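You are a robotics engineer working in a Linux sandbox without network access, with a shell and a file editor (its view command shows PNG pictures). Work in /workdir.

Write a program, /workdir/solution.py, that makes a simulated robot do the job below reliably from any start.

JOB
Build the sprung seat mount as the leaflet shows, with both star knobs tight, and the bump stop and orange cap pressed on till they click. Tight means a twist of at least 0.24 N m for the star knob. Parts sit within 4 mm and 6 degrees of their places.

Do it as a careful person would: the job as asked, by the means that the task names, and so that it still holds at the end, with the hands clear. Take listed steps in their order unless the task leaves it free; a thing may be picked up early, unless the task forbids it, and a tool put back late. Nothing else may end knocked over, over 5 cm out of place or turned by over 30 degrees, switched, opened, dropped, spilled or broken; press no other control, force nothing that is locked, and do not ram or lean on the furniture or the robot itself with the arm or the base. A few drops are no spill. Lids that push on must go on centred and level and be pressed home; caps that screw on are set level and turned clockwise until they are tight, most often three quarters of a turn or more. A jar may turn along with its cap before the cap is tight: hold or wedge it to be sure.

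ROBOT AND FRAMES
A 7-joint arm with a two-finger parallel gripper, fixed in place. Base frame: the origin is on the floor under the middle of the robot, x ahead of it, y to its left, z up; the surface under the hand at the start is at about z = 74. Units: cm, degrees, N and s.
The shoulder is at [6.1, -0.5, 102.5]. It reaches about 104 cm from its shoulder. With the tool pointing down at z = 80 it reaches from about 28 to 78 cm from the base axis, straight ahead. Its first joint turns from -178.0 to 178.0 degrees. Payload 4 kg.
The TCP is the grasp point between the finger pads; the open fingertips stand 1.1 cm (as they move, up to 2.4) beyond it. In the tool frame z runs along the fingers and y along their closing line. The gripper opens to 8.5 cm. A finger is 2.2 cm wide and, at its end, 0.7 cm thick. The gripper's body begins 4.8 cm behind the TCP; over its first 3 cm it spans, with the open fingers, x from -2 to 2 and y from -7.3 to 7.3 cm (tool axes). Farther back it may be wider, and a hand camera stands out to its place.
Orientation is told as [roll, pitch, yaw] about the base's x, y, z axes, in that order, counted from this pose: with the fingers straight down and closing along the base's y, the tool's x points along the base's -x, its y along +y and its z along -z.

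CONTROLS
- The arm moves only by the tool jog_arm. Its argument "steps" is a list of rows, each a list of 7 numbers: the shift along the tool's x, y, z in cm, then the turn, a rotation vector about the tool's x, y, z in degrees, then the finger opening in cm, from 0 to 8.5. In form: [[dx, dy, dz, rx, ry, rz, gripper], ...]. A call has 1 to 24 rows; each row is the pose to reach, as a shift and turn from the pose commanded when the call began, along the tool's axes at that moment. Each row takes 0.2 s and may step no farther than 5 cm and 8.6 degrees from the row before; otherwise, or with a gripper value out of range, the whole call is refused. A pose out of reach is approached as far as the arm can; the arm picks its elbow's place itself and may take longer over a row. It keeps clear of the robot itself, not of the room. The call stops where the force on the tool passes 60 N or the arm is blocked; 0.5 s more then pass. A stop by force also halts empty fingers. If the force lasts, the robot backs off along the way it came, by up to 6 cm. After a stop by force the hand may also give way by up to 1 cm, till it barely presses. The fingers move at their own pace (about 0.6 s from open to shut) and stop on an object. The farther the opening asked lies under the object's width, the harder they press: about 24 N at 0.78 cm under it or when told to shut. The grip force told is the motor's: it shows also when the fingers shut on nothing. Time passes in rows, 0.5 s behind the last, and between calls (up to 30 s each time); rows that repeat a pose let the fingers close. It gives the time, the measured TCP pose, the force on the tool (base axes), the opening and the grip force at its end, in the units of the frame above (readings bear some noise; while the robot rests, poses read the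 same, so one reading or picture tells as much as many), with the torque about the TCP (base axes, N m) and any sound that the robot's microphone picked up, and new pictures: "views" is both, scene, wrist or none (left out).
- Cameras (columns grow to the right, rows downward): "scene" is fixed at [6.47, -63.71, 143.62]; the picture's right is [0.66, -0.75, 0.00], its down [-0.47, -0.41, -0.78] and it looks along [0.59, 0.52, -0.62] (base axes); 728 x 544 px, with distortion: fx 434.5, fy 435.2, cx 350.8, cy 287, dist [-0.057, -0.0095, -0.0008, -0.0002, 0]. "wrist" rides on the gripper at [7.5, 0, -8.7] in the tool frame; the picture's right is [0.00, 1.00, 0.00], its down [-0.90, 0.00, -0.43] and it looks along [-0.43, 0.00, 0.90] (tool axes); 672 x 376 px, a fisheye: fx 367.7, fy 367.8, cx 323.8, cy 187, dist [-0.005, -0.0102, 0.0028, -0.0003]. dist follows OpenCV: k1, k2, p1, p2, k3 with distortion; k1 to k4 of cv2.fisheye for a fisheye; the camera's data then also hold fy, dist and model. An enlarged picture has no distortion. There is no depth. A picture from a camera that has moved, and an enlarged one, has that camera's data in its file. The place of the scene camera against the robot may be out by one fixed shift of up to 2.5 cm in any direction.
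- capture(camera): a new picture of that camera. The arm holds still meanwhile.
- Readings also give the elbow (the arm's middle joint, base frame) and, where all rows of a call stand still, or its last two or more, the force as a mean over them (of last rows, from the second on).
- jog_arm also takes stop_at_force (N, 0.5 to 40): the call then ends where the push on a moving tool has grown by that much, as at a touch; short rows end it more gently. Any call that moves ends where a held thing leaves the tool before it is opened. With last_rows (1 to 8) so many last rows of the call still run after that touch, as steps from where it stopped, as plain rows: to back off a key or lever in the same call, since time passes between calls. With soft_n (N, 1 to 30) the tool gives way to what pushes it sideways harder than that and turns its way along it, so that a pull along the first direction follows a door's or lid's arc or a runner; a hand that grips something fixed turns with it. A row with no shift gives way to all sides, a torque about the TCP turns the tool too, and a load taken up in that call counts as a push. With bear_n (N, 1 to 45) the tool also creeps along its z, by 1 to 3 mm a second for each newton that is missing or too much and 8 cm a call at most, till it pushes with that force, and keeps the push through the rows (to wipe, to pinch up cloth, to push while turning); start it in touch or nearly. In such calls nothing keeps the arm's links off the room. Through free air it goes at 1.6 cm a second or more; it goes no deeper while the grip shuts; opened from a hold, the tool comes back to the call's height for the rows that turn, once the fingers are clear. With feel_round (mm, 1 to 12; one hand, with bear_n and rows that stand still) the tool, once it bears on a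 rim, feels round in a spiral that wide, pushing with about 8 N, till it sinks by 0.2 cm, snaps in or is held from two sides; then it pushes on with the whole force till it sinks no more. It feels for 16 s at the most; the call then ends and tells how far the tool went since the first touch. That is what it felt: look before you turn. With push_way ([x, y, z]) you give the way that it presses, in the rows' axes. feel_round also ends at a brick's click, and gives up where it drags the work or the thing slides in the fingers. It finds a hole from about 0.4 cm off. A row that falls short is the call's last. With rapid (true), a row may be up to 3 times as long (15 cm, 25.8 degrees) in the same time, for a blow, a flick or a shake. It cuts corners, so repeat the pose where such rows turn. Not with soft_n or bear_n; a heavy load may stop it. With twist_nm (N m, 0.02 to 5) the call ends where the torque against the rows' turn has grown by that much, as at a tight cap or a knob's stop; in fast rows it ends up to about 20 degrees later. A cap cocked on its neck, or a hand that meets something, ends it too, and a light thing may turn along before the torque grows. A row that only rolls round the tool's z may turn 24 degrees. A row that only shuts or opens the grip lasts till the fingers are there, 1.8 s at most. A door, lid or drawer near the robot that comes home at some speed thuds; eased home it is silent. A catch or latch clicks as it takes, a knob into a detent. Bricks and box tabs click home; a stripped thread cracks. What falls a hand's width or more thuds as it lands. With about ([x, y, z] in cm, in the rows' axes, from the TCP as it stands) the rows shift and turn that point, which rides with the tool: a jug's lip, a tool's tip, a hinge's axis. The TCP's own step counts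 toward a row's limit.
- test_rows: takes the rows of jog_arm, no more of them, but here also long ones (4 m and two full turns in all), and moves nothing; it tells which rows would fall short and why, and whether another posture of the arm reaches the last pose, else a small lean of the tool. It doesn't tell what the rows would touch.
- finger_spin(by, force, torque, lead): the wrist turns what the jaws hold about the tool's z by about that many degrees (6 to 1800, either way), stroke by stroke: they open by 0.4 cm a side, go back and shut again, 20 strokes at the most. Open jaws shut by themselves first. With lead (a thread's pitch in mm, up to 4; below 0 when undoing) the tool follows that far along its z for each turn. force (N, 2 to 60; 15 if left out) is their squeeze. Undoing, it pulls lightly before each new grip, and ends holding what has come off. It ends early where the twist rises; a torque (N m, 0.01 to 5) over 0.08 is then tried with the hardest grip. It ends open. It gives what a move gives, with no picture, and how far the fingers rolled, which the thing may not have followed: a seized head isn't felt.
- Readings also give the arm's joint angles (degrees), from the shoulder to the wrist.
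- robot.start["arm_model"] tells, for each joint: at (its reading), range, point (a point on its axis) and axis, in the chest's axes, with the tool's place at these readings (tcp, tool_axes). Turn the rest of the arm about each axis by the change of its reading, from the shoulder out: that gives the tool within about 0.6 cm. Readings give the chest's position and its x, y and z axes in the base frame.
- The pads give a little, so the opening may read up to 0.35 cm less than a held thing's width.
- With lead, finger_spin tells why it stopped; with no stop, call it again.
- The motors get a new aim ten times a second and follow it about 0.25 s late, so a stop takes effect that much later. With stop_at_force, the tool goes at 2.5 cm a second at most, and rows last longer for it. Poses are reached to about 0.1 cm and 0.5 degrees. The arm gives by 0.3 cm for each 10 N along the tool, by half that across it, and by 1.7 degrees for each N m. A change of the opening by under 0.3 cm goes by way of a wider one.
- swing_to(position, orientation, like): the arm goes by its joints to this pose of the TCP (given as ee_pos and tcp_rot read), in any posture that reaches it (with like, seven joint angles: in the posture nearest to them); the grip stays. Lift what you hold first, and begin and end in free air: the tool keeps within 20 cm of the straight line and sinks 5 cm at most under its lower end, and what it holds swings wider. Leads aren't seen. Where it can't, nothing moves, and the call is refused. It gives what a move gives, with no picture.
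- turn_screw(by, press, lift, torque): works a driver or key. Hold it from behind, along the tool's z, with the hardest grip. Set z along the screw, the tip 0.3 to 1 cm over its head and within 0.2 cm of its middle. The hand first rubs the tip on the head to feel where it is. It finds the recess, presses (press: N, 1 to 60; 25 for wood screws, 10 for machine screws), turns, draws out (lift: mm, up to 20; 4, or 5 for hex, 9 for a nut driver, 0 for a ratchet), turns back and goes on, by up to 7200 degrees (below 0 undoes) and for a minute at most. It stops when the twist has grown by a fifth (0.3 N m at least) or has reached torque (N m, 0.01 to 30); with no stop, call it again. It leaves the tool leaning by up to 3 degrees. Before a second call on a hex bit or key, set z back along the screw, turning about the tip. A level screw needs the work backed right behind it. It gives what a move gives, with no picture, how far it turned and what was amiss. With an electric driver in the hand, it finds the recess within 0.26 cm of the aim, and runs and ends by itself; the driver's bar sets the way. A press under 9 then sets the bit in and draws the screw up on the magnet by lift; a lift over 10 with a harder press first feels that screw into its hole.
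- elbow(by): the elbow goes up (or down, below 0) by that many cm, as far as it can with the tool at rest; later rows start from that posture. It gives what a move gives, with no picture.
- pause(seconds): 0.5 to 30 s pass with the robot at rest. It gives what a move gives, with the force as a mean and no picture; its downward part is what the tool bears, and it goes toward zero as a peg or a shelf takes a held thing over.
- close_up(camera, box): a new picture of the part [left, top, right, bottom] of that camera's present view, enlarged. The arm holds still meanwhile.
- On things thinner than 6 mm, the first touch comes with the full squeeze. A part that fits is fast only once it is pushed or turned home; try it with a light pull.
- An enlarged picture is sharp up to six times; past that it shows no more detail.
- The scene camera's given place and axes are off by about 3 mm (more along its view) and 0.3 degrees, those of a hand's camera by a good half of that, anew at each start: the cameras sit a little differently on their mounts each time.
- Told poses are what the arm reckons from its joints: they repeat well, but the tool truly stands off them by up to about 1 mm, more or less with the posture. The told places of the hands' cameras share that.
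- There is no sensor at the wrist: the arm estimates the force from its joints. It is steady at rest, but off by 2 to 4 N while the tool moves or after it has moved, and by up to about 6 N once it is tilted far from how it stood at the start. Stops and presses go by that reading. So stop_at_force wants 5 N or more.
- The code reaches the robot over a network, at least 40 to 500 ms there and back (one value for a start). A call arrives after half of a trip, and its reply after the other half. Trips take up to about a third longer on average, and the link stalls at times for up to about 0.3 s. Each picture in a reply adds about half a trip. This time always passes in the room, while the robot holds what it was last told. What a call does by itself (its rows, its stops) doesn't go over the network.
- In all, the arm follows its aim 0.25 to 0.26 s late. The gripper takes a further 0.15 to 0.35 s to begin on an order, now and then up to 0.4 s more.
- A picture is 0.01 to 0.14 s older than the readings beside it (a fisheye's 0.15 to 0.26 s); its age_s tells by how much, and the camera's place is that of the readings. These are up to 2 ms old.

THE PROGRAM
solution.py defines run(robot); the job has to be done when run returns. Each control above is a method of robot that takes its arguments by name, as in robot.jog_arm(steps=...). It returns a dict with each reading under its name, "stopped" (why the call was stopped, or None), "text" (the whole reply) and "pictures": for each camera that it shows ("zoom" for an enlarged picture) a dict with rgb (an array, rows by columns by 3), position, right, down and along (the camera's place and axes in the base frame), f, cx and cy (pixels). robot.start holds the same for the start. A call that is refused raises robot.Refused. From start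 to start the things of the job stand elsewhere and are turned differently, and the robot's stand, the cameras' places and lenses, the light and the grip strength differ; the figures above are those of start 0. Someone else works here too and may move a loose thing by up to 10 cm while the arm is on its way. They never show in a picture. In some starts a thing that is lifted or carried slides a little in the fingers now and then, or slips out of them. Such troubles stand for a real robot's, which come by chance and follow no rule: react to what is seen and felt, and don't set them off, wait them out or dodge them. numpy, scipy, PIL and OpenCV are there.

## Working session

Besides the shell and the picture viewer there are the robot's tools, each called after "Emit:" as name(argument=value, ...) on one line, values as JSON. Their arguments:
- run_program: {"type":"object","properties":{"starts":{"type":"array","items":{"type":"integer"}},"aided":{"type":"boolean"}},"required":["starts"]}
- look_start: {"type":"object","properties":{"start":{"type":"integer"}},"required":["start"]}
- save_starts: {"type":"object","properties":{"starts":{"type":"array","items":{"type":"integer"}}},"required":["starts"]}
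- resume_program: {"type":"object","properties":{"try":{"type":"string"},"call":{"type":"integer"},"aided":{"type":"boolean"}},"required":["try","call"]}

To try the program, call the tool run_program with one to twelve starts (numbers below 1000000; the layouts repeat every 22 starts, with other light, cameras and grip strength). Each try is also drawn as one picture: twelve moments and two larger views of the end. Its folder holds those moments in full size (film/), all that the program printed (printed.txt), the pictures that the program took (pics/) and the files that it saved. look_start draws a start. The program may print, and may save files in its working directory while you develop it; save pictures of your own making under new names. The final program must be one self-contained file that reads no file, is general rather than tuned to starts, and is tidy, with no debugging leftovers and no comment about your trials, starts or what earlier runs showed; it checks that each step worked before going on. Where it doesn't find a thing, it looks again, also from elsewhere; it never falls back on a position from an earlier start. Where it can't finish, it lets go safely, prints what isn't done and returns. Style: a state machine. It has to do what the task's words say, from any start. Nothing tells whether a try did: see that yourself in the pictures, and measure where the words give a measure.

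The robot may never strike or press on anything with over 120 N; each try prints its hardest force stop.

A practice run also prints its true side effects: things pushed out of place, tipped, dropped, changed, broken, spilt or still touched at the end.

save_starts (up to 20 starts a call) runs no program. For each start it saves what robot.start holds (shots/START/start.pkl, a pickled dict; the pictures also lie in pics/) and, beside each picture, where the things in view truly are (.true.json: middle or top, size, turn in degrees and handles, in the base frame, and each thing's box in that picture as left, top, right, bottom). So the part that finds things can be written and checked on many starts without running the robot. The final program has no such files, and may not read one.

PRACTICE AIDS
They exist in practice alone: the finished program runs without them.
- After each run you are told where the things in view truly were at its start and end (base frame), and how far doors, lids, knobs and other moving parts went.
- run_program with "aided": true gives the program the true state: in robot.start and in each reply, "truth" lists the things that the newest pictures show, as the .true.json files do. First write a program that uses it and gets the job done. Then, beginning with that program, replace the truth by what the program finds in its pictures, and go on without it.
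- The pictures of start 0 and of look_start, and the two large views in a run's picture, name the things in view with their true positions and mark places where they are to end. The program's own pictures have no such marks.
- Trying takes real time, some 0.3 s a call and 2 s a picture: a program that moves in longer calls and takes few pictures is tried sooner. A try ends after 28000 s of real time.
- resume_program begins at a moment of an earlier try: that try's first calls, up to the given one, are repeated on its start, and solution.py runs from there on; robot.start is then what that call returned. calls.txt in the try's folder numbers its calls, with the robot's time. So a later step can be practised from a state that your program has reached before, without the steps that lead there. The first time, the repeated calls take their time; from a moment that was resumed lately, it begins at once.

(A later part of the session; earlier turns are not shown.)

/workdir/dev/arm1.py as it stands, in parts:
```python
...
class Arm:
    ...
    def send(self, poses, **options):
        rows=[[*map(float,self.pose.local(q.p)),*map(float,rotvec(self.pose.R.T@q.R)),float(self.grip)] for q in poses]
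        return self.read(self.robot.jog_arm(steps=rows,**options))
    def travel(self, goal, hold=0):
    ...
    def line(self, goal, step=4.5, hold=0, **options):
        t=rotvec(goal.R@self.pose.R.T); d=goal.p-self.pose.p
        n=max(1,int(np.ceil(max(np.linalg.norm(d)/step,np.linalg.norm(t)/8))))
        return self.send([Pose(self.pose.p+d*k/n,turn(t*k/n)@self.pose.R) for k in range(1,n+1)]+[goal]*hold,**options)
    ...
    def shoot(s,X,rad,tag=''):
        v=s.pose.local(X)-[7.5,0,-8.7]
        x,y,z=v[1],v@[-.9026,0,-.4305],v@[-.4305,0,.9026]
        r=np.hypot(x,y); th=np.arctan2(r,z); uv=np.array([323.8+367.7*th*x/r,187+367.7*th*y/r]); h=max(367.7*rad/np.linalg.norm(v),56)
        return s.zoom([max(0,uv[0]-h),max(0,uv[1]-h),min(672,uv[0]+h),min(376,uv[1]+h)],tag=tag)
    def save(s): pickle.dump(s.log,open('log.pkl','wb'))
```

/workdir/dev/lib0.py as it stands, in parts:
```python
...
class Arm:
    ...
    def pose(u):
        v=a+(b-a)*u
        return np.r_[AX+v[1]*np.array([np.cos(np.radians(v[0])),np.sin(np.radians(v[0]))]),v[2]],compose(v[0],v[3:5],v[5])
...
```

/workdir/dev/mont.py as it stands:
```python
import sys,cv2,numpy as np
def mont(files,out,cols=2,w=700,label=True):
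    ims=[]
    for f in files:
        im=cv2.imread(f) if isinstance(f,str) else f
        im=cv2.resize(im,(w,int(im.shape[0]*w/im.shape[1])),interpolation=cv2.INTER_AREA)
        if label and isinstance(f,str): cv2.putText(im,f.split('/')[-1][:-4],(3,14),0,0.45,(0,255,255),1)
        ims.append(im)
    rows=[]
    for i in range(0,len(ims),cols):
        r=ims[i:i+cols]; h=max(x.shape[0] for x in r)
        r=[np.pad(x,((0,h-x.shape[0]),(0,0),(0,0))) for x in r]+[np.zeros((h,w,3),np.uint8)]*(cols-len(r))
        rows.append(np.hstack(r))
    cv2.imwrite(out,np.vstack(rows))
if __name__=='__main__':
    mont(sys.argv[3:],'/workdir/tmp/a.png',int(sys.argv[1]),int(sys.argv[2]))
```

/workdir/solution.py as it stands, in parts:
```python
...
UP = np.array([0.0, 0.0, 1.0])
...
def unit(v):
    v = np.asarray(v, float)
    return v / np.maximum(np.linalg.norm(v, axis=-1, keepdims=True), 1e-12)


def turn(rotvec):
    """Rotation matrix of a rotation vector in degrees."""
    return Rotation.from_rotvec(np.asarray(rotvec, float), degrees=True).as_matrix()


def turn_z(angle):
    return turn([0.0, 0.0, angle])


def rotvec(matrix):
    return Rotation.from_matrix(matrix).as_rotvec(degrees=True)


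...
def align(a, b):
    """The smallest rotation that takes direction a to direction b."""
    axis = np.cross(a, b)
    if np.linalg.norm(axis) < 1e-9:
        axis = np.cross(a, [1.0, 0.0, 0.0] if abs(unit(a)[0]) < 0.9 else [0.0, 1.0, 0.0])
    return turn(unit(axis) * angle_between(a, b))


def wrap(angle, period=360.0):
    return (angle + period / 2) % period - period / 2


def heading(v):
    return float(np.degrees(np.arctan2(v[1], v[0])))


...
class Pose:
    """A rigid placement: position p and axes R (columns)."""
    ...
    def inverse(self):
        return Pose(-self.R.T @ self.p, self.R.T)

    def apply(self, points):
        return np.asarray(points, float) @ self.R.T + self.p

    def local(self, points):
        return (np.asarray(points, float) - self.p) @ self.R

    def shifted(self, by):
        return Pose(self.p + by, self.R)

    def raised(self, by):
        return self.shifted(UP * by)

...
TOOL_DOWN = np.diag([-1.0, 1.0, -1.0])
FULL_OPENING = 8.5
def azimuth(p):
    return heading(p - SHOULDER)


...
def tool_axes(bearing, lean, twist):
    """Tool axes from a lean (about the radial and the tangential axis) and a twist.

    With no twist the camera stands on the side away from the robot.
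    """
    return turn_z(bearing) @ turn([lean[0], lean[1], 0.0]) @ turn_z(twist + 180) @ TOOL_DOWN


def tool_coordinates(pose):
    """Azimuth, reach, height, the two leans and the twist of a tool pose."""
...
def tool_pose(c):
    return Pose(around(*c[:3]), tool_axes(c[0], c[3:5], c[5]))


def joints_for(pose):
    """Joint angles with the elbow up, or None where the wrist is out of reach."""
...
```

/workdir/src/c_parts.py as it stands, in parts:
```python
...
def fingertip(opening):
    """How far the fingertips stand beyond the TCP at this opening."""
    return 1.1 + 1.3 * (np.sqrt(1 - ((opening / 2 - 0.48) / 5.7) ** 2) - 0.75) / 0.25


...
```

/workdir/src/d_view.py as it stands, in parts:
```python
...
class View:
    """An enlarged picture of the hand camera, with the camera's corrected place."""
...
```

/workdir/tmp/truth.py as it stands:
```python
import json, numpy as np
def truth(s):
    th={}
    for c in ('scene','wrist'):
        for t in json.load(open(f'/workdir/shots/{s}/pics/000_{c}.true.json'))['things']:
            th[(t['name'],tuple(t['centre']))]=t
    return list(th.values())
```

View /workdir/start0/pics/000_scene.png

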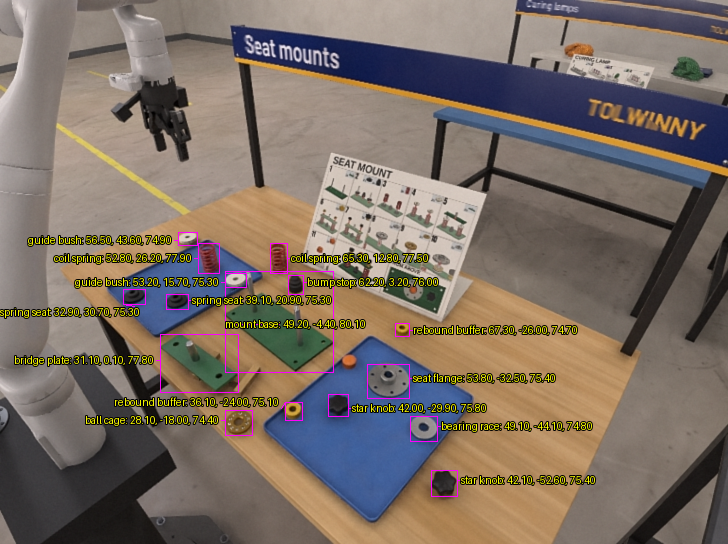

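```bash
cd /workdir && python -c "
import sys; sys.path.insert(0,'tmp')
from truth import truth
for t in truth(0): print({k:v for k,v in t.items() if k!='box'})
"; ls runs/005_start0 runs/005_start0/pics | head -80; cat solution.py | tail -30
```

```text
{'name': 'mount base', 'centre': [49.2, -4.4, 80.1], 'size': [25.0, 11.0, 12.2], 'yaw': 88.0, 'tilt': 0, 'foot_top_z': [74.0, 86.2]}
{'name': 'spring seat', 'centre': [39.1, 20.9, 75.3], 'size': [5.0, 5.0, 1.8], 'yaw': -47.0, 'tilt': 0, 'foot_top_z': [74.4, 76.2]}
{'name': 'coil spring', 'centre': [65.3, 12.8, 77.5], 'size': [4.2, 4.2, 7.0], 'yaw': 106.0, 'tilt': 0, 'foot_top_z': [74.0, 81.0]}
{'name': 'guide bush', 'centre': [53.2, 15.7, 75.3], 'size': [5.0, 5.0, 1.8], 'yaw': -72.0, 'tilt': 0, 'foot_top_z': [74.4, 76.2]}
{'name': 'rebound buffer', 'centre': [36.1, -24.0, 75.1], 'size': [3.0, 3.0, 1.4], 'yaw': 29.0, 'tilt': 0, 'foot_top_z': [74.4, 75.8]}
{'name': 'spring seat', 'centre': [32.9, 30.7, 75.3], 'size': [5.0, 5.0, 1.8], 'yaw': 76.0, 'tilt': 0, 'foot_top_z': [74.4, 76.2]}
{'name': 'coil spring', 'centre': [52.8, 26.2, 77.9], 'size': [4.2, 4.2, 7.0], 'yaw': 88.0, 'tilt': 0, 'foot_top_z': [74.4, 81.4]}
{'name': 'guide bush', 'centre': [56.5, 43.6, 74.9], 'size': [5.0, 5.0, 1.8], 'yaw': -40.0, 'tilt': 0, 'foot_top_z': [74.0, 75.8]}
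{'name': 'rebound buffer', 'centre': [67.3, -26.0, 74.7], 'size': [3.0, 3.0, 1.4], 'yaw': 176.0, 'tilt': 0, 'foot_top_z': [74.0, 75.4]}
{'name': 'bridge plate', 'centre': [31.1, 0.1, 77.8], 'size': [21.0, 5.2, 5.2], 'yaw': 91.0, 'tilt': 6, 'foot_top_z': [74.0, 81.6]}
{'name': 'bearing race', 'centre': [49.1, -44.1, 74.8], 'size': [4.8, 4.8, 0.8], 'yaw': -155.0, 'tilt': 0, 'foot_top_z': [74.4, 75.2]}
{'name': 'ball cage', 'centre': [28.1, -18.0, 74.4], 'size': [4.8, 4.8, 0.9], 'yaw': -173.0, 'tilt': 0, 'foot_top_z': [74.0, 74.9]}
{'name': 'seat flange', 'centre': [53.8, -32.5, 75.4], 'size': [8.4, 8.4, 2.0], 'yaw': 170.0, 'tilt': 0, 'foot_top_z': [74.4, 76.4]}
{'name': 'star knob', 'centre': [42.0, -29.9, 75.8], 'size': [3.4, 3.9, 2.8], 'yaw': -133.0, 'tilt': 0, 'foot_top_z': [74.4, 77.2]}
{'name': 'star knob', 'centre': [42.1, -52.6, 75.4], 'size': [3.4, 3.9, 2.8], 'yaw': 138.0, 'tilt': 0, 'foot_top_z': [74.0, 76.8]}
{'name': 'bump stop', 'centre': [62.2, 3.2, 76.0], 'size': [3.6, 3.6, 4.0], 'yaw': 147.0, 'tilt': 0, 'foot_top_z': [74.0, 78.0]}
runs/005_start0:
calls.txt
film
film.png
log.pkl
pics
printed.txt
solution.py

runs/005_start0/pics:
000_scene.json
000_scene.png
000_wrist.json
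000_wrist.png
005_zoom.json
005_zoom.png
011_zoom.json
011_zoom.png
016_zoom.json
016_zoom.png
022_zoom.json
022_zoom.png
028_zoom.json
028_zoom.png
035_zoom.json
035_zoom.png
040_zoom.json
040_zoom.png
046_zoom.json
046_zoom.png
053_zoom.json
053_zoom.png
059_zoom.json
059_zoom.png
065_zoom.json
065_zoom.png
071_zoom.json
071_zoom.png
076_zoom.json
076_zoom.png
082_zoom.json
082_zoom.png
088_zoom.json
088_zoom.png
093_zoom.json
093_zoom.png
099_zoom.json
099_zoom.png
105_zoom.json
105_zoom.png
110_zoom.json
110_zoom.png
116_zoom.json
116_zoom.png
122_zoom.json
122_zoom.png
126_zoom.json
126_zoom.png
132_zoom.json
132_zoom.png
138_zoom.json
138_zoom.png
142_zoom.json
142_zoom.png
148_zoom.json
148_zoom.png
153_zoom.json
153_zoom.png
157_zoom.json
157_zoom.png
163_zoom.json
163_zoom.png
167_zoom.json
167_zoom.png
171_zoom.json
171_zoom.png
173_zoom.json
173_zoom.png
175_zoom.json
175_zoom.png
        return self.read(self.robot.swing_to(position=goal.p.tolist(),orientation=rpy.tolist(),like=joints_for(goal).tolist()))
    def say(s,tag=''):
        d=s.reply
        print(tag,'t',d.get('t'),'p',d['ee_pos'],d['tcp_rot'],'q',np.round(s.joints).astype(int).tolist(),'F',d.get('contact_force'),'T',d.get('wrist_torque'),'op',d.get('opening'),d.get('grasp_force'),'stop',d['stopped'],[l for l in d['text'].split('\n') if l.split(':')[0] not in ('t','ee_pos','tcp_rot','contact_force','wrist_torque','opening','grasp_force','joint angles','elbow','chest position','chest axes')])
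    def zoom(s,box,cam='wrist',tag=''):
        pic=s.robot.close_up(camera=cam,box=[int(x) for x in box])['pictures']['zoom']
        s.log.append((tag,pic,s.pose.p.copy(),s.pose.R.copy(),s.opening)); return pic
    def cap(s,cam='wrist',tag=''):
        pic=s.robot.capture(camera=cam)['pictures'][cam]
        s.log.append((tag,pic,s.pose.p.copy(),s.pose.R.copy(),s.opening)); return pic
    def shoot(s,X,rad,tag=''):
        v=s.pose.local(X)-[7.5,0,-8.7]
        x,y,z=v[1],v@[-.9026,0,-.4305],v@[-.4305,0,.9026]
        r=np.hypot(x,y); th=np.arctan2(r,z); uv=np.array([323.8+367.7*th*x/r,187+367.7*th*y/r]); h=max(367.7*rad/np.linalg.norm(v),56)
        return s.zoom([max(0,uv[0]-h),max(0,uv[1]-h),min(672,uv[0]+h),min(376,uv[1]+h)],tag=tag)
    def save(s): pickle.dump(s.log,open('log.pkl','wb'))
def run(robot):
    a=Arm(robot)
    a.line(Pose([*a.pose.p[:2],108],a.pose.R))
    B=[90,62,33,4,-25,-54]
    if azimuth(a.pose.p)<18: B=B[::-1]
    a.swing(tool_pose([B[0],49,111,0,-24,0])); a.say('swing')
    for b in B:
        a.travel(tool_pose([b,49,111,0,-24,0]),hold=1)
        a.zoom([74,0,574,376],tag='survey')
    a.say('end')
    sc=robot.start['pictures']['scene']['position']
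    if sc[0]>35 and sc[1]>0 and sc[2]<130:
        a.travel(tool_pose([0,45,115,0,0,0])); a.travel(tool_pose([10,45,118,80,0,0])); a.cap(tag='boom'); a.say('boom')
    a.save()
```

```bash
cd /workdir && cat > dev/exp1.py <<'EOF'
np.set_printoptions(precision=2,suppress=True,linewidth=170)
MOUNT=Pose()
STD=('t','ee_pos','tcp_rot','contact_force','wrist_torque','opening','grasp_force','joint angles','elbow','chest position','chest axes')
def say(a,tag):
    d=a.reply
    print(f"{tag:10s} t {d['t']:.0f} p {np.array(d['ee_pos'])} F {np.array(d['contact_force'])} T {np.array(d['wrist_torque'])} op {d['opening']} g {d['grasp_force']}",d['stopped'] or '',[l for l in d['text'].split('\n') if l.split(':')[0] not in STD and 'truth' not in l and l.strip()] or '',[k for k in d if k not in STD+('stopped','text','pictures','truth')] or '')
def view(a,X,rad,tag=''):
    pic=a.shoot(X,rad,tag); return View(pic,a.pose,a.opening,MOUNT)
def down(p,yaw):
    "vertical tool, closing along yaw (mod 180), camera as near as may be to the outer side"
    tw=wrap(yaw-90-azimuth(p),180)
    return Pose(p,tool_axes(azimuth(p),(0,0),tw))
def go(a,goal,z=97):
    if a.pose.p[2]<z-1: a.line(Pose([*a.pose.p[:2],z],a.pose.R))
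    a.travel(Pose([*goal.p[:2],max(z,goal.p[2])],goal.R))
    a.line(goal,hold=1)
def fit_base(a,guess):
    go(a,down(guess.p+UP*34,heading(guess.R[:,0])))
    v=view(a,guess.p+UP*4,15,'base')
    f=Fit(v,BASE,guess,[.5,.5,.15,.2,.2,2],search=1.0)
    print('base',f.pose.p,heading(f.pose.R[:,0]),f.support); return f.pose
def pick(a,kind,xyz,yaw,tipz,squeeze=.8,clo=None):
    R=turn_z(yaw); guess=Pose(xyz,R)
    clo=azimuth(guess.p)+90 if clo is None else clo
    op=min(8.5,kind.width+2.0)
    a.grip=8.5
    go(a,down(guess.p+UP*(kind.shape.height+7),clo))
    v=view(a,guess.apply(kind.shape.middle),kind.shape.span+1.5,kind.name)
    f=Fit(v,kind.shape,guess,[.3,.3,.1,.3,.3,3],search=.6,colour=kind.colour)
    print('fit',kind.name,f.pose.p,round(f.support,2))
    a.grip=op
    g=down(f.pose.p+UP*(tipz+fingertip(kind.width)),clo)
    a.line(g.raised(1.5),hold=1); a.line(g,stop_at_force=10,hold=1); say(a,'at')
    a.grip=max(0,kind.width-squeeze); a.send([a.pose]); say(a,'shut')
    held=a.pose.inverse()@f.pose
    a.line(a.pose.raised(6),hold=1); say(a,'lifted')
    return inhand(a,kind,held)
def inhand(a,kind,held):
    g=a.pose@held
    v=view(a,g.apply(kind.shape.middle),kind.shape.span+1,'held')
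    f=Fit(v,kind.shape,g,[.2,.05,.2,1,3,3],axes=a.pose.R,colour=kind.colour)
    h=a.pose.inverse()@f.pose
    print('held',h.p,'was',held.p,'tilt',rotvec(h.R@held.R.T),round(f.support,2),round(f.seen,2))
    return h
def tool_for(held,goal,clo):
    R=down(goal,clo).R
    R=align(R@held.axis,UP)@R
    return Pose(goal-R@held.p,R)
def run(robot):
    a=Arm(robot)
    base=fit_base(a,Pose([49.2,-4.4,74],turn_z(88)))
    clo=heading(base.R[:,0])+90
    for xyz,px in (([39.1,20.9,74.4],8),([32.9,30.7,74.4],-8)):
        h=pick(a,SEAT,xyz,0,0.9)
        top=base.apply([px,0,POST_TOP])
        t=tool_for(h,top,clo-90)
        go(a,t.raised(1.0)); say(a,'over'); a.line(t.raised(1.0),hold=1); say(a,'corr'); print('err',a.pose.p-t.raised(1).p,rotvec(a.pose.R@t.R.T))
        a.line(t.raised(-2.5),step=.5,stop_at_force=8); say(a,'in')
        a.line(t.raised(-7.2 if px>0 else -9),step=.5,stop_at_force=8); say(a,'down')
        view(a,top,6,'down')
        a.grip=5; a.send([a.pose]); say(a,'open')
        a.line(a.pose.raised(10)); say(a,'up')
    h=pick(a,BUMP,[62.2,3.2,74],0,0.7)
    t=tool_for(h,base.apply([0,0,BASE_THICKNESS]),clo)
    go(a,t.raised(2.0),z=99); a.line(t.raised(2.0),hold=1); say(a,'over')
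    a.line(t.raised(-.5),step=.3,stop_at_force=8); say(a,'touch'); print('gap',a.pose.p-t.p)
    for i in range(6):
        a.line(a.pose.raised(-.25),hold=2); say(a,'press'); print('gap',a.pose.p-t.p)
        if 'click' in a.reply['text']: break
    a.grip=6; a.send([a.pose]); say(a,'open')
    a.line(a.pose.raised(18),hold=1); say(a,'up')
    view(a,base.p+UP*3,13,'after')
    a.save()
EOF
cat src/*.py dev/arm1.py dev/exp1.py > solution.py
```

```text
(no output)
```

Emit:
run_program(starts=[0])

```text
start 0: the program ran to its end; ended at 105 s after 62 calls; force stops 0; side effects: none; picture: runs/008_start0/film.png
truly, at the start (base frame, cm): mount base middle [49.2, -4.4, 80.1], turned 88.0 degrees; spring seat middle [39.1, 20.9, 75.3], turned -47.0 degrees; coil spring middle [65.3, 12.8, 77.5], turned 106.0 degrees; guide bush middle [53.2, 15.7, 75.3], turned -72.0 degrees; rebound buffer middle [36.1, -24.0, 75.1], turned 29.0 degrees; spring seat middle [32.9, 30.7, 75.3], turned 76.0 degrees; coil spring middle [52.8, 26.2, 77.9], turned 88.0 degrees; guide bush middle [56.5, 43.6, 74.9], turned -40.0 degrees; rebound buffer middle [67.3, -26.0, 74.7], turned 176.0 degrees; bridge plate middle [31.1, 0.1, 77.8], turned 91.0 degrees; bearing race middle [49.1, -44.1, 74.8], turned -155.0 degrees; ball cage middle [28.1, -18.0, 74.4], turned -173.0 degrees; seat flange middle [53.8, -32.5, 75.4], turned 170.0 degrees; star knob middle [42.0, -29.9, 75.8], turned -133.0 degrees; star knob middle [42.1, -52.6, 75.4], turned 138.0 degrees; bump stop middle [62.2, 3.2, 76.0], turned 147.0 degrees
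truly, at the end (base frame, cm): mount base middle [49.2, -4.4, 80.1], turned 88.0 degrees; spring seat middle [49.5, 3.6, 75.7], turned -75.0 degrees; coil spring middle [65.3, 12.8, 77.5], turned 106.0 degrees; guide bush middle [53.2, 15.7, 75.3], turned -72.0 degrees; rebound buffer middle [36.1, -24.0, 75.1], turned 29.0 degrees; spring seat middle [49.0, -12.4, 75.7], turned 25.0 degrees; coil spring middle [52.8, 26.3, 77.9], turned 88.0 degrees; guide bush middle [56.5, 43.6, 74.9], turned -40.0 degrees; rebound buffer middle [67.3, -26.0, 74.7], turned 176.0 degrees; bridge plate middle [31.1, 0.1, 77.8], turned 91.0 degrees; bearing race middle [49.1, -44.1, 74.8], turned -155.0 degrees; ball cage middle [28.1, -18.0, 74.4], turned -173.0 degrees; seat flange middle [53.8, -32.5, 75.4], turned 170.0 degrees; star knob middle [42.0, -29.9, 75.8], turned -133.0 degrees; star knob middle [42.1, -52.6, 75.4], turned 138.0 degrees; bump stop middle [49.2, -4.4, 76.9], turned 40.0 degrees
was asked; the commanded pose now lies on the row's line, as far along as the tool got ["joints allow a turn about the tool's z of: [150.0, -320.0]", "stopped in row 5: the force on the tool changed by as much as was asked; the commanded pose now lies on the row's line, as far along as the tool got"] ["joints allow a turn about the tool's z of", 'stopped in row 5']
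gap [0.03 0.07 1.06]
press      t 94 p [49.49 -4.37 78.79] F [-1.  -0.9  5. ] T [ 0.13  0.06 -0.06] op 3.59 g 23.2  ['mean force: [-0.89, -0.72, 5.11]', "joints allow a turn about the tool's z of: [150.0, -320.0]"] ['mean force', "joints allow a turn about the tool's z of"]
gap [0.05 0.07 1.05]
press      t 96 p [49.51 -4.36 78.76] F [-1.8 -0.3 11. ] T [ 0.11  0.23 -0.08] op 3.59 g 23.3  ['mean force: [-1.96, -0.68, 10.94]', "joints allow a turn about the tool's z of: [150.0, -320.0]"] ['mean force', "joints allow a turn about the tool's z of"]
gap [0.07 0.08 1.02]
press      t 97 p [49.54 -4.32 78.68] F [-1.9  1.  13. ] T [ 0.24  0.26 -0.1 ] op 3.59 g 23.1  ['mean force: [-1.65, 0.83, 13.35]', "joints allow a turn about the tool's z of: [150.0, -320.0]"] ['mean force', "joints allow a turn about the tool's z of"]
gap [0.1  0.12 0.94]
press      t 98 p [49.45 -4.21 78.34] F [-4.6  2.6 12.6] T [ 0.16  0.26 -0.01] op 3.55 g 23.0  ['mean force: [-4.12, 2.19, 12.73]', "joints allow a turn about the tool's z of: [150.0, -320.0]"] ['mean force', "joints allow a turn about the tool's z of"]
gap [0.01 0.23 0.6 ]
press      t 100 p [49.38 -4.22 78.26] F [-5.6  3.2 16.9] T [ 0.08  0.35 -0.09] op 3.55 g 23.0  ['mean force: [-5.75, 2.94, 16.37]', "joints allow a turn about the tool's z of: [150.0, -320.0]"] ['mean force', "joints allow a turn about the tool's z of"]
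gap [-0.06  0.22  0.52]
press      t 101 p [49.26 -4.45 77.82] F [-6.6  0.5 14.1] T [-0.16  0.44  0.03] op 3.55 g 22.6  ['mean force: [-6.45, 0.38, 14.2]', "joints allow a turn about the tool's z of: [150.0, -320.0]"] ['mean force', "joints allow a turn about the tool's z of"]
gap [-0.18 -0.01  0.08]
open       t 103 p [49.24 -4.46 77.85] F [0.3 2.2 1.8] T [-0.41  0.25 -0.02] op 6.08 g 0.1  ['mean force: [0.17, 1.91, 1.92]', "joints allow a turn about the tool's z of: [150.0, -320.0]"] ['mean force', "joints allow a turn about the tool's z of"]
up         t 105 p [49.39 -4.36 95.36] F [-0.8 -0.7 -1. ] T [ 0.1  -0.05  0.09] op 6.04 g 0.0  ["joints allow a turn about the tool's z of: [150.0, -320.0]"] ["joints allow a turn about the tool's z of"]
```

```bash
cd /workdir && sed -e "s/\[\"joints allow[^]]*\][^]]*\]//g; s/\"joints allow a turn about the tool's z of[^\"]*\"//g" runs/008_start0/printed.txt | cut -c1-260 | head -44; python dev/mont.py 3 450 $(ls runs/008_start0/pics/*zoom.png | sed -n '1p;3p;4p;7p;9p;10p')
```

```text
base [49.41 -4.43 73.87] 88.21670172450347 0.8179587721824646
fit spring seat [39.25 20.99 74.27] 0.91
at         t 17 p [39.18 20.88 77.4 ] F [-0.7 -0.4  1.6] T [-0.01 -0.17 -0.04] op 4.91 g 0.1   []
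shut       t 19 p [39.21 20.95 77.56] F [-0.8 -0.6  3.6] T [-0.02 -0.09  0.08] op 2.81 g 18.5  ['mean force: [-0.72, -0.56, 3.01]', ] ['mean force', ]
lifted     t 20 p [39.2  20.97 83.47] F [-1.6 -0.3 -0.9] T [ 0.09 -0.12  0.04] op 2.81 g 18.3   []
held [ 0.02 -0.01  3.63] was [ 0.05 -0.02  3.29] tilt [-0.33 -0.14 -0.24] 0.9 0.95
over       t 27 p [49.58  3.49 90.63] F [0.7 0.4 1.7] T [0.03 0.04 0.02] op 2.81 g 17.9   []
corr       t 28 p [49.68  3.58 90.73] F [-0.5 -0.3  0.1] T [ 0.17 -0.23 -0.01] op 2.81 g 17.8   []
err [0.06 0.04 0.02] [-0.27 -0.    0.18]
in         t 30 p [49.56  3.54 87.2 ] F [ 1.1 -0.8  0.8] T [ 0.08  0.23 -0.01] op 2.81 g 18.1   []
down       t 33 p [49.61  3.56 82.56] F [ 0.  -0.7  1.6] T [ 0.02  0.08 -0.18] op 2.81 g 18.4   []
open       t 35 p [49.62  3.56 82.61] F [-0.2 -0.3  1.6] T [ 0.    0.02 -0.16] op 4.99 g 0.2  ['mean force: [-0.15, -0.5, 1.28]', ] ['mean force', ]
up         t 37 p [49.7   3.53 92.59] F [1.3 0.1 0.6] T [-0.25  0.37 -0.02] op 4.99 g 0.1   []
fit spring seat [32.95 30.75 74.29] 0.91
at         t 48 p [32.95 30.78 77.51] F [ 0.2 -0.6  1.4] T [-0.02  0.18  0.04] op 4.91 g 0.1   []
shut       t 50 p [32.95 30.79 77.55] F [ 1.3 -0.1  1. ] T [-0.08  0.28  0.03] op 2.85 g 23.1  ['mean force: [0.91, -0.17, 1.41]', ] ['mean force', ]
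lifted     t 51 p [32.97 30.77 83.56] F [-1.1  0.6  0.1] T [-0.14 -0.28 -0.05] op 2.85 g 23.2   []
held [-0.   -0.06  3.26] was [-0.01  0.03  3.26] tilt [ 0.1  -0.32  0.19] 0.85 0.93
over       t 59 p [ 49.12 -12.61  90.32] F [-0.5 -0.2 -0.6] T [-0.04 -0.05  0.1 ] op 2.85 g 23.2   []
corr       t 60 p [ 49.17 -12.44  90.3 ] F [-0.7  0.  -0.9] T [-0.04 -0.12  0.07] op 2.85 g 23.5   []
err [ 0.01  0.04 -0.03] [ 0.06  0.11 -0.22]
in         t 62 p [ 49.13 -12.47  86.81] F [-0.1  0.6  0.7] T [-0.09  0.02 -0.06] op 2.85 g 22.9   []
down       t 66 p [ 49.13 -12.49  81.35] F [-1.4  0.1  2.7] T [ 0.01 -0.12  0.03] op 2.85 g 23.5 stopped in row 13: the force on the tool changed by as much as was asked; the commanded pose now lies on the row's line, as far along as the tool got  [, 'stopped 
open       t 67 p [ 49.13 -12.48  81.35] F [-0.9  0.   1.9] T [ 0.04 -0.08 -0.01] op 5.07 g 0.0  ['mean force: [-1.18, 0.26, 2.13]', ] ['mean force', ]
up         t 69 p [ 49.11 -12.49  91.37] F [-1.6  0.  -0.6] T [-0.15 -0.15 -0.19] op 5.03 g 0.1   []
fit bump stop [62.33  3.17 73.87] 0.73
at         t 79 p [62.31  3.16 76.86] F [-0.5  0.3  2.4] T [-0.14 -0.1   0.17] op 5.66 g 0.1   []
shut       t 81 p [62.33  3.16 76.89] F [-1.4 -0.2  4.4] T [-0.12 -0.14  0.18] op 3.59 g 23.9  ['mean force: [-0.75, 0.0, 3.0]', ] ['mean force', ]
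lifted     t 82 p [62.27  3.14 82.89] F [-1.3  1.1  0.4] T [-0.35  0.    0.06] op 3.59 g 23.5   []
held [-0.02  0.01  3.07] was [-0.01 -0.02  3.02] tilt [-0.01  0.03 -0.33] 0.67 1.0
over       t 91 p [49.43 -4.41 79.72] F [-0.2  0.6  0.9] T [-0.18  0.07  0.06] op 3.59 g 23.7   []
touch      t 93 p [49.47 -4.37 78.8 ] F [ 0.  -1.   0.8] T [ 0.16  0.03 -0.06] op 3.59 g 22.9 stopped in row 5: the force on the tool changed by as much as was asked; the commanded pose now lies on the row's line, as far along as the tool got  [, 'stopped in r
gap [0.03 0.07 1.06]
press      t 94 p [49.49 -4.37 78.79] F [-1.  -0.9  5. ] T [ 0.13  0.06 -0.06] op 3.59 g 23.2  ['mean force: [-0.89, -0.72, 5.11]', ] ['mean force', ]
gap [0.05 0.07 1.05]
press      t 96 p [49.51 -4.36 78.76] F [-1.8 -0.3 11. ] T [ 0.11  0.23 -0.08] op 3.59 g 23.3  ['mean force: [-1.96, -0.68, 10.94]', ] ['mean force', ]
gap [0.07 0.08 1.02]
press      t 97 p [49.54 -4.32 78.68] F [-1.9  1.  13. ] T [ 0.24  0.26 -0.1 ] op 3.59 g 23.1  ['mean force: [-1.65, 0.83, 13.35]', ] ['mean force', ]
gap [0.1  0.12 0.94]
press      t 98 p [49.45 -4.21 78.34] F [-4.6  2.6 12.6] T [ 0.16  0.26 -0.01] op 3.55 g 23.0  ['mean force: [-4.12, 2.19, 12.73]', ] ['mean force', ]
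gap [0.01 0.23 0.6 ]
press      t 100 p [49.38 -4.22 78.26] F [-5.6  3.2 16.9] T [ 0.08  0.35 -0.09] op 3.55 g 23.0  ['mean force: [-5.75, 2.94, 16.37]', ] ['mean force', ]
gap [-0.06  0.22  0.52]
press      t 101 p [49.26 -4.45 77.82] F [-6.6  0.5 14.1] T [-0.16  0.44  0.03] op 3.55 g 22.6  ['mean force: [-6.45, 0.38, 14.2]', ] ['mean force', ]
```

View /workdir/tmp/a.png

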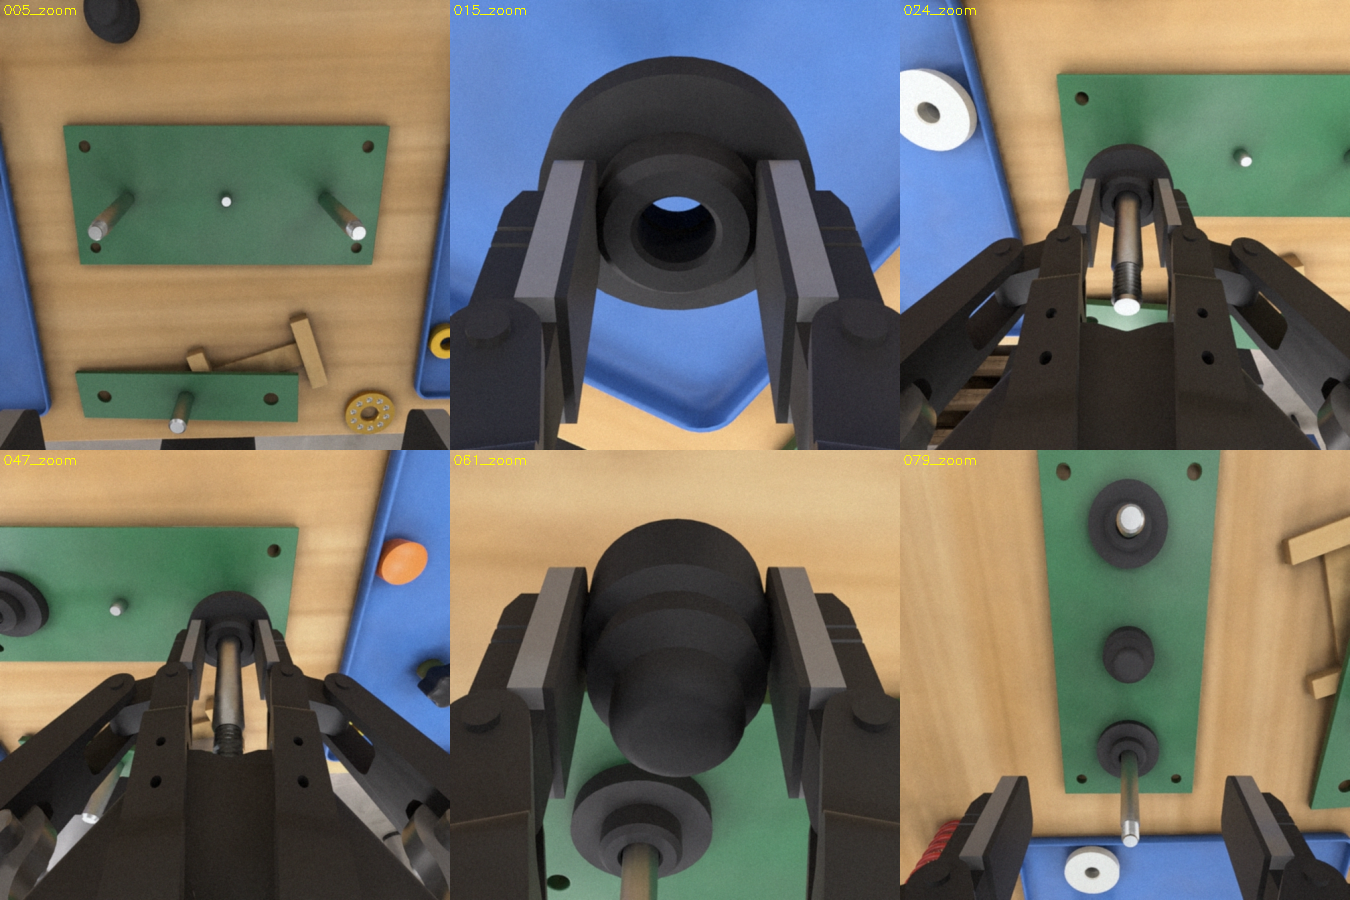

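```bash
cd /workdir && cat > src/f_control.py <<'EOF'


CAMERA_IN_TOOL = Pose([7.5, 0.0, -8.7], np.c_[[0, 1, 0], [-0.9026, 0, -0.4305], [-0.4305, 0, 0.9026]])
FISHEYE_F, FISHEYE_CENTRE, FISHEYE_SIZE = 367.7, np.array([323.8, 187.0]), np.array([672, 376])


def between(a, b, share):
    return Pose(a.p + (b.p - a.p) * share, turn(rotvec(b.R @ a.R.T) * share) @ a.R)


def straight(a, b, step=4.6):
    """Poses on the straight way from a to b, no farther apart than one row may go."""
    count = int(np.ceil(max(np.linalg.norm(b.p - a.p) / step, np.linalg.norm(rotvec(b.R @ a.R.T)) / 8, 1)))
    return [between(a, b, (k + 1) / count) for k in range(count)]


class Arm:
    """The robot's controls in terms of poses. pose is measured, aim is the pose commanded."""

    def __init__(self, robot):
        self.robot = robot
        self.mount = Pose()
        self.sounds = ''
        self.read(robot.start)
        self.aim, self.grip = self.pose, min(self.opening, FULL_OPENING)

    def read(self, reply):
        self.reply = reply
        axes = Rotation.from_euler('xyz', reply['tcp_rot'], degrees=True).as_matrix() @ TOOL_DOWN
        self.pose = Pose(reply['ee_pos'], axes)
        self.joints = np.array(reply['joint angles'])
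        self.opening, self.squeeze = reply['opening'], reply['grasp_force']
        self.force = np.array(reply.get('mean force', reply['contact_force']))
        self.stopped = reply['stopped']

    def follow(self, poses, free=False, **options):
        """Runs through the poses; False if the call was stopped. free: nothing is touched."""
        for first in range(0, len(poses), 24):
            start, part = self.aim, poses[first:first + 24]
            rows = [[*start.local(q.p), *rotvec(start.R.T @ q.R), self.grip] for q in part]
            self.read(self.robot.jog_arm(steps=np.array(rows).tolist(), **options))
            self.aim = part[-1]
            way = self.aim.p - start.p
            if self.stopped or 'bear_n' in options:
                way = self.aim.axis if 'bear_n' in options else unit(way)
                self.aim = self.aim.shifted(way * (way @ (self.pose.p - self.aim.p)))
            if np.linalg.norm(self.pose.p - self.aim.p) > (0.5 if free else 1.8) or (free and self.stopped):
                self.aim = self.pose
            elif free:
                self.aim = between(self.aim, self.pose, min(1.0, 0.3 + np.linalg.norm(way) / 40))
            if self.stopped:
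                return False
        return True

    def line(self, goal, hold=0, step=4.6, **options):
        return self.follow(straight(self.aim, goal, step) + [goal] * hold, **options)

    def set_grip(self, opening):
        self.grip = float(np.clip(opening, 0.0, FULL_OPENING))
        self.follow([self.aim])

    def arc(self, start, goal):
        """Poses on a way round the robot's first joint that keeps the wrist from winding up."""
        a, b = tool_coordinates(start), tool_coordinates(goal)
        a[5] = self.joints[6] + wrap(a[5] - self.joints[6])
        for count in range(1, 400):
            poses = [tool_pose(a + (b - a) * k / count) for k in range(count + 1)]
            if all(len(straight(p, q)) == 1 for p, q in zip(poses, poses[1:])):
                return poses[1:]

    def swing(self, goal):
        orientation = Rotation.from_matrix(goal.R @ TOOL_DOWN).as_euler('xyz', degrees=True)
        self.read(self.robot.swing_to(position=goal.p.tolist(), orientation=orientation.tolist(),
                                      like=joints_for(goal).tolist()))
        self.aim = self.pose

    def picture(self, box):
        reply = self.robot.close_up(camera='wrist', box=[int(round(edge)) for edge in box])
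        return View(reply['pictures']['zoom'], self.pose, self.opening, self.mount)

    def look_at(self, points, margin=1.0):
        """An enlarged picture that takes in these points, with a margin in cm."""
        q = (self.pose @ CAMERA_IN_TOOL).local(points)
        off_axis = np.arctan2(np.hypot(q[:, 0], q[:, 1]), q[:, 2])
        pixels = FISHEYE_CENTRE + FISHEYE_F * off_axis[:, None] * unit(q[:, :2])
        spare = FISHEYE_F * margin / np.linalg.norm(q, axis=1).mean()
        low, high = pixels.min(0), pixels.max(0)
        middle = np.clip((low + high) / 2, 40, FISHEYE_SIZE - 40)
        half = np.clip((high - low).max() / 2 + spare, 56, 280)
        half = np.minimum(half, np.minimum(middle, FISHEYE_SIZE - middle))
        return self.picture([*(middle - half), *(middle + half)])
EOF
cat > dev/base_exp.py <<'EOF'
import pickle
np.set_printoptions(precision=2,suppress=True,linewidth=170)
STD=('t','ee_pos','tcp_rot','contact_force','wrist_torque','opening','grasp_force','joint angles','elbow','chest position','chest axes','mean force',"joints allow a turn about the tool's z of")
LOG=[]
_pic=Arm.picture
def _picture(self,box):
    v=_pic(self,box); LOG.append(v); return v
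Arm.picture=_picture
def save():
    pickle.dump([('',dict(rgb=v.rgb,f=v.f,cx=v.centre[0],cy=v.centre[1],position=v.told.p,right=v.told.R[:,0],down=v.told.R[:,1],along=v.told.R[:,2]),v.tool.p,v.tool.R,v.opening) for v in LOG],open('log.pkl','wb'))
def say(a,tag):
    d=a.reply
    print(f"{tag:7s} t{d['t']:.0f} p{np.array(d['ee_pos'])} d{a.pose.p-a.aim.p} F{np.round(a.force,1)} op {d['opening']} g {d['grasp_force']}",[l[:150 if 'by as much as was asked' not in l else 17] for l in d['text'].split('\n') if l.split(':')[0] not in STD and 'truth' not in l and l.strip()] or '')
def down(p,yaw):
    tw=wrap(yaw-90-azimuth(p),180)
    return Pose(p,tool_axes(azimuth(p),(0,0),tw))
def go(a,goal,z=99):
    P=[]; s=a.aim
    if s.p[2]<z-1: P=straight(s,Pose([*s.p[:2],z],s.R)); s=P[-1]
    top=Pose([*goal.p[:2],max(z,goal.p[2])],goal.R)
    a.follow(P+a.arc(s,top),free=True); a.line(goal,hold=1,free=True)
def pick(a,kind,xyz,yaw,tipz,squeeze=.9,clo=None,R=None):
    guess=Pose(xyz,turn_z(yaw) if R is None else R)
    clo=azimuth(guess.p)+90 if clo is None else clo
    a.grip=8.5
    go(a,down(guess.p+UP*(kind.shape.height+7),clo))
    v=a.look_at(guess.apply(kind.shape.points))
    f=Fit(v,kind.shape,guess,[.3,.3,.03,.3,.3,3],search=.6,colour=kind.colour)
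    print('fit',kind.name,f.pose.p,round(f.support,2))
    a.grip=min(8.5,kind.width+2.0)
    g=down(f.pose.p+UP*(tipz+fingertip(kind.width)),clo)
    a.line(g.raised(1.5),hold=1,free=True); a.line(g,stop_at_force=10)
    a.set_grip(kind.width-squeeze); say(a,'shut')
    held=a.pose.inverse()@f.pose
    a.line(a.aim.raised(6),hold=1)
    return inhand(a,kind,held)
def inhand(a,kind,held):
    g=a.pose@held
    v=a.look_at(g.apply(kind.shape.points),.7)
    f=Fit(v,kind.shape,g,[.2,.05,.2,1,3,3],axes=a.pose.R,colour=kind.colour)
    h=a.pose.inverse()@f.pose
    print('held',h.p,'was',held.p,'tilt',rotvec(h.R@held.R.T),round(f.support,2),round(f.seen,2))
    return h
def tool_for(held,goal,clo):
    R=down(goal,clo).R
    R=align(R@held.axis,UP)@R
    return Pose(goal-R@held.p,R)
BASE0=Pose([49.3,-4.42,73.97],turn_z(88.2))
EOF
cat > dev/exp2.py <<'EOF'
def run(robot):
    a=Arm(robot); base=BASE0
    clo=heading(base.R[:,0])+90
    a.grip=0
    t=down(base.apply([0,0,4.8+2.4]),clo)
    a.line(t.raised(1.5),hold=2,free=True)
    a.line(t.raised(-1),stop_at_force=8); say(a,'touch'); print(t.p)
    for i in range(6):
        a.line(a.aim.raised(-.25),hold=1); say(a,'press')
        if 'click' in a.reply['text']: print(a.reply['text'],list(a.reply)); break
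    a.line(a.aim.raised(3))
    for xyz,px in (([65.3,12.8,74],8),([52.8,26.3,74.4],-8)):
        h=pick(a,SPRING,xyz,0,4.3)
        t=tool_for(h,base.apply([px,0,POST_TOP]),clo)
        go(a,t.raised(1.0),z=101)
        a.line(t.raised(-8.6),step=2); say(a,'in')
        a.line(t.raised(-12),stop_at_force=7); say(a,'down'); print('bottom at',base.local((a.pose@h).p))
        a.set_grip(6); say(a,'open')
        a.line(a.aim.raised(10))
    for xyz,px in (([53.2,15.7,74.4],8),([56.5,43.6,74.0],-8)):
        h=pick(a,BUSH,xyz,0,0.6)
        t=tool_for(h,base.apply([px,0,POST_TOP]),clo)
        go(a,t.raised(1.0))
        a.line(t.raised(-6),stop_at_force=7); say(a,'down'); print('bottom at',base.local((a.pose@h).p))
        a.set_grip(7); say(a,'open')
        a.line(a.aim.raised(10))
    go(a,down(base.p+UP*24,clo-90)); a.look_at(base.apply(BASE.points))
    save()
EOF
cat src/*.py dev/base_exp.py dev/exp2.py > solution.py; tail -3 runs/008_start0/calls.txt | cut -c1-200
```

```text
60 102.8 s jog_arm
61 104.6 s jog_arm
62 104.8 s close_up
```

Emit:
resume_program(try="008_start0", call=62)

```text
start 0: the program ran to its end; ended at 222 s after 66 calls; force stops 0; side effects: none; picture: runs/009_start0/film.png
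truly, at the start (base frame, cm): mount base middle [49.2, -4.4, 80.1], turned 88.0 degrees; spring seat middle [39.1, 20.9, 75.3], turned -47.0 degrees; coil spring middle [65.3, 12.8, 77.5], turned 106.0 degrees; guide bush middle [53.2, 15.7, 75.3], turned -72.0 degrees; rebound buffer middle [36.1, -24.0, 75.1], turned 29.0 degrees; spring seat middle [32.9, 30.7, 75.3], turned 76.0 degrees; coil spring middle [52.8, 26.2, 77.9], turned 88.0 degrees; guide bush middle [56.5, 43.6, 74.9], turned -40.0 degrees; rebound buffer middle [67.3, -26.0, 74.7], turned 176.0 degrees; bridge plate middle [31.1, 0.1, 77.8], turned 91.0 degrees; bearing race middle [49.1, -44.1, 74.8], turned -155.0 degrees; ball cage middle [28.1, -18.0, 74.4], turned -173.0 degrees; seat flange middle [53.8, -32.5, 75.4], turned 170.0 degrees; star knob middle [42.0, -29.9, 75.8], turned -133.0 degrees; star knob middle [42.1, -52.6, 75.4], turned 138.0 degrees; bump stop middle [62.2, 3.2, 76.0], turned 147.0 degrees
truly, at the end (base frame, cm): mount base middle [49.2, -4.4, 80.1], turned 88.0 degrees; spring seat middle [49.5, 3.6, 75.7], turned -75.0 degrees; coil spring middle [49.5, 3.6, 79.1], turned -174.0 degrees; guide bush middle [50.2, 15.6, 75.3], turned -78.0 degrees; rebound buffer middle [36.1, -24.0, 75.1], turned 29.0 degrees; spring seat middle [49.0, -12.4, 75.7], turned 25.0 degrees; coil spring middle [56.9, 18.7, 76.5], turned 20.0 degrees; guide bush middle [49.0, -12.4, 77.5], turned -170.0 degrees; rebound buffer middle [67.3, -26.0, 74.7], turned 176.0 degrees; bridge plate middle [31.1, 0.1, 77.8], turned 91.0 degrees; bearing race middle [49.1, -44.1, 74.8], turned -155.0 degrees; ball cage middle [28.1, -18.0, 74.4], turned -173.0 degrees; seat flange middle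 [53.8, -32.5, 75.4], turned 170.0 degrees; star knob middle [42.0, -29.9, 75.8], turned -133.0 degrees; star knob middle [42.1, -52.6, 75.4], turned 138.0 degrees; bump stop middle [49.2, -4.4, 76.8], turned 40.0 degrees
] op 0.0 g 19.3 ['heard: snap', 'stopped in row 1:']
[49.3  -4.42 81.17]
press   t110 p[49.3  -4.4  81.16] d[0.   0.03 0.24] F[-2.1  0.7  6. ] op 0.0 g 14.3 
press   t111 p[49.31 -4.4  81.16] d[0.01 0.03 0.49] F[-2.9  0.6 10.6] op 0.0 g 14.1 
press   t113 p[49.35 -4.39 81.16] d[0.05 0.04 0.74] F[-4.8  0.4 14.8] op 0.0 g 14.0 
press   t114 p[49.37 -4.39 81.16] d[0.07 0.04 0.99] F[-6.4  0.5 21. ] op 0.0 g 14.5 
press   t115 p[49.37 -4.39 81.16] d[0.07 0.04 1.24] F[-7.8  0.6 25.4] op 0.0 g 14.2 
press   t116 p[49.38 -4.4  81.15] d[0.08 0.03 1.48] F[-9.4  0.9 31.6] op 0.0 g 13.7 
fit coil spring [65.45 12.79 74.  ] 0.86
shut    t128 p[65.4  12.77 80.5 ] d[-0.05 -0.02  0.01] F[ 0.6 -0.4 -0.2] op 4.21 g 18.9 
held [ 0.01 -0.03  6.66] was [0.04 0.   6.5 ] tilt [ 0.43  0.77 -1.13] 0.75 1.0
in      t137 p[49.55  3.7  84.17] d[ 0.    0.06 -0.06] F[-0.8 -0.3 -0.7] op 4.17 g 23.5 
down    t139 p[49.48  3.62 82.17] d[-0.07 -0.02  0.  ] F[-1.8 -0.5  0.9] op 4.17 g 23.5 ['stopped in row 1:']
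bottom at [8.   0.08 1.54]
open    t140 p[49.55  3.66 82.13] d[ 0.    0.02 -0.04] F[-1.5 -0.4  0.5] op 6.01 g 0.0 
fit coil spring [52.91 26.29 74.4 ] 0.86
shut    t151 p[52.89 26.26 80.92] d[-0.02 -0.03  0.03] F[-0.5 -0.8  1.6] op 4.21 g 20.2 
held [ 0.   -0.03  6.6 ] was [ 0.02 -0.01  6.52] tilt [0.18 0.7  0.46] 0.78 1.0
in      t161 p[ 49.03 -12.47  84.14] d[-0.   -0.   -0.03] F[ 0.  -0.3  0.3] op 3.31 g 0.1 
down    t163 p[ 49.07 -12.5   81.36] d[ 0.04 -0.03  0.  ] F[-1.  -0.5  3. ] op 3.31 g 0.1 ['stopped in row 1:']
bottom at [-8.06 -0.04  0.79]
open    t164 p[ 49.11 -12.5   81.37] d[ 0.08 -0.03  0.01] F[-0.2 -0.7  2.1] op 6.01 g 0.0 
fit guide bush [53.55 15.71 74.4 ] 0.19
shut    t176 p[53.87 15.6  77.54] d[ 0.32 -0.11  0.48] F[-0.7 -2.9  5.7] op 4.21 g 2.2 
held [-0.31 -0.24  3.2 ] was [-0.3  -0.22  3.14] tilt [-0.02  0.3   0.  ] 0.22 0.87
down    t186 p[49.71  3.88 84.81] d[-0.07  0.   -0.  ] F[-1.1 -0.3  3.4] op 4.13 g 0.3 ['stopped in row 2:']
bottom at [7.99 0.08 7.64]
open    t188 p[49.71  3.87 84.81] d[-0.07 -0.01 -0.  ] F[-1.1  0.1  2.4] op 6.98 g 0.1 
fit guide bush [56.62 43.68 73.86] 0.94
shut    t202 p[56.55 43.63 76.43] d[-0.07 -0.05 -0.09] F[-0.5  0.6  1.4] op 4.91 g 23.7 
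held [ 0.15 -0.07  2.56] was [0.09 0.   2.57] tilt [ 0.53 -0.29  0.61] 0.94 0.98
down    t214 p[ 48.96 -12.4   82.72] d[-0.06 -0.13 -0.01] F[-1.3 -3.6  2.6] op 4.91 g 23.2 
bottom at [-8.14  0.05  6.19]
open    t215 p[ 49.05 -12.28  82.72] d[ 0.03 -0.01 -0.01] F[-1.7 -1.6  2.1] op 6.98 g 0.1
```

```bash
cd /workdir && head -3 runs/009_start0/printed.txt; sed -n 84,96p runs/009_start0/calls.txt; ls runs/009_start0 runs/009_start0/pics
```

```text
touch   t109 p[49.26 -4.41 81.17] d[-0.04  0.02  0.  ] F[-0.7  0.5  1. ] op 0.0 g 19.3 ['heard: snap', 'stopped in row 1:']
[49.3  -4.42 81.17]
press   t110 p[49.3  -4.4  81.16] d[0.   0.03 0.24] F[-2.1  0.7  6. ] op 0.0 g 14.3 
84 140.2 s jog_arm
85 141.8 s jog_arm
86 144.5 s jog_arm
87 146.1 s jog_arm
88 146.4 s close_up
89 148.0 s jog_arm
90 149.4 s jog_arm
91 151.0 s jog_arm
92 152.4 s jog_arm
93 152.8 s close_up
94 155.2 s jog_arm
95 158.9 s jog_arm
96 160.7 s jog_arm
runs/009_start0:
calls.txt
film
film.png
log.pkl
pics
printed.txt
solution.py

runs/009_start0/pics:
080_zoom.json
080_zoom.png
095_zoom.json
095_zoom.png
101_zoom.json
101_zoom.png
112_zoom.json
112_zoom.png
118_zoom.json
118_zoom.png
129_zoom.json
129_zoom.png
134_zoom.json
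134_zoom.png
144_zoom.json
144_zoom.png
149_zoom.json
149_zoom.png
159_zoom.json
159_zoom.png
```

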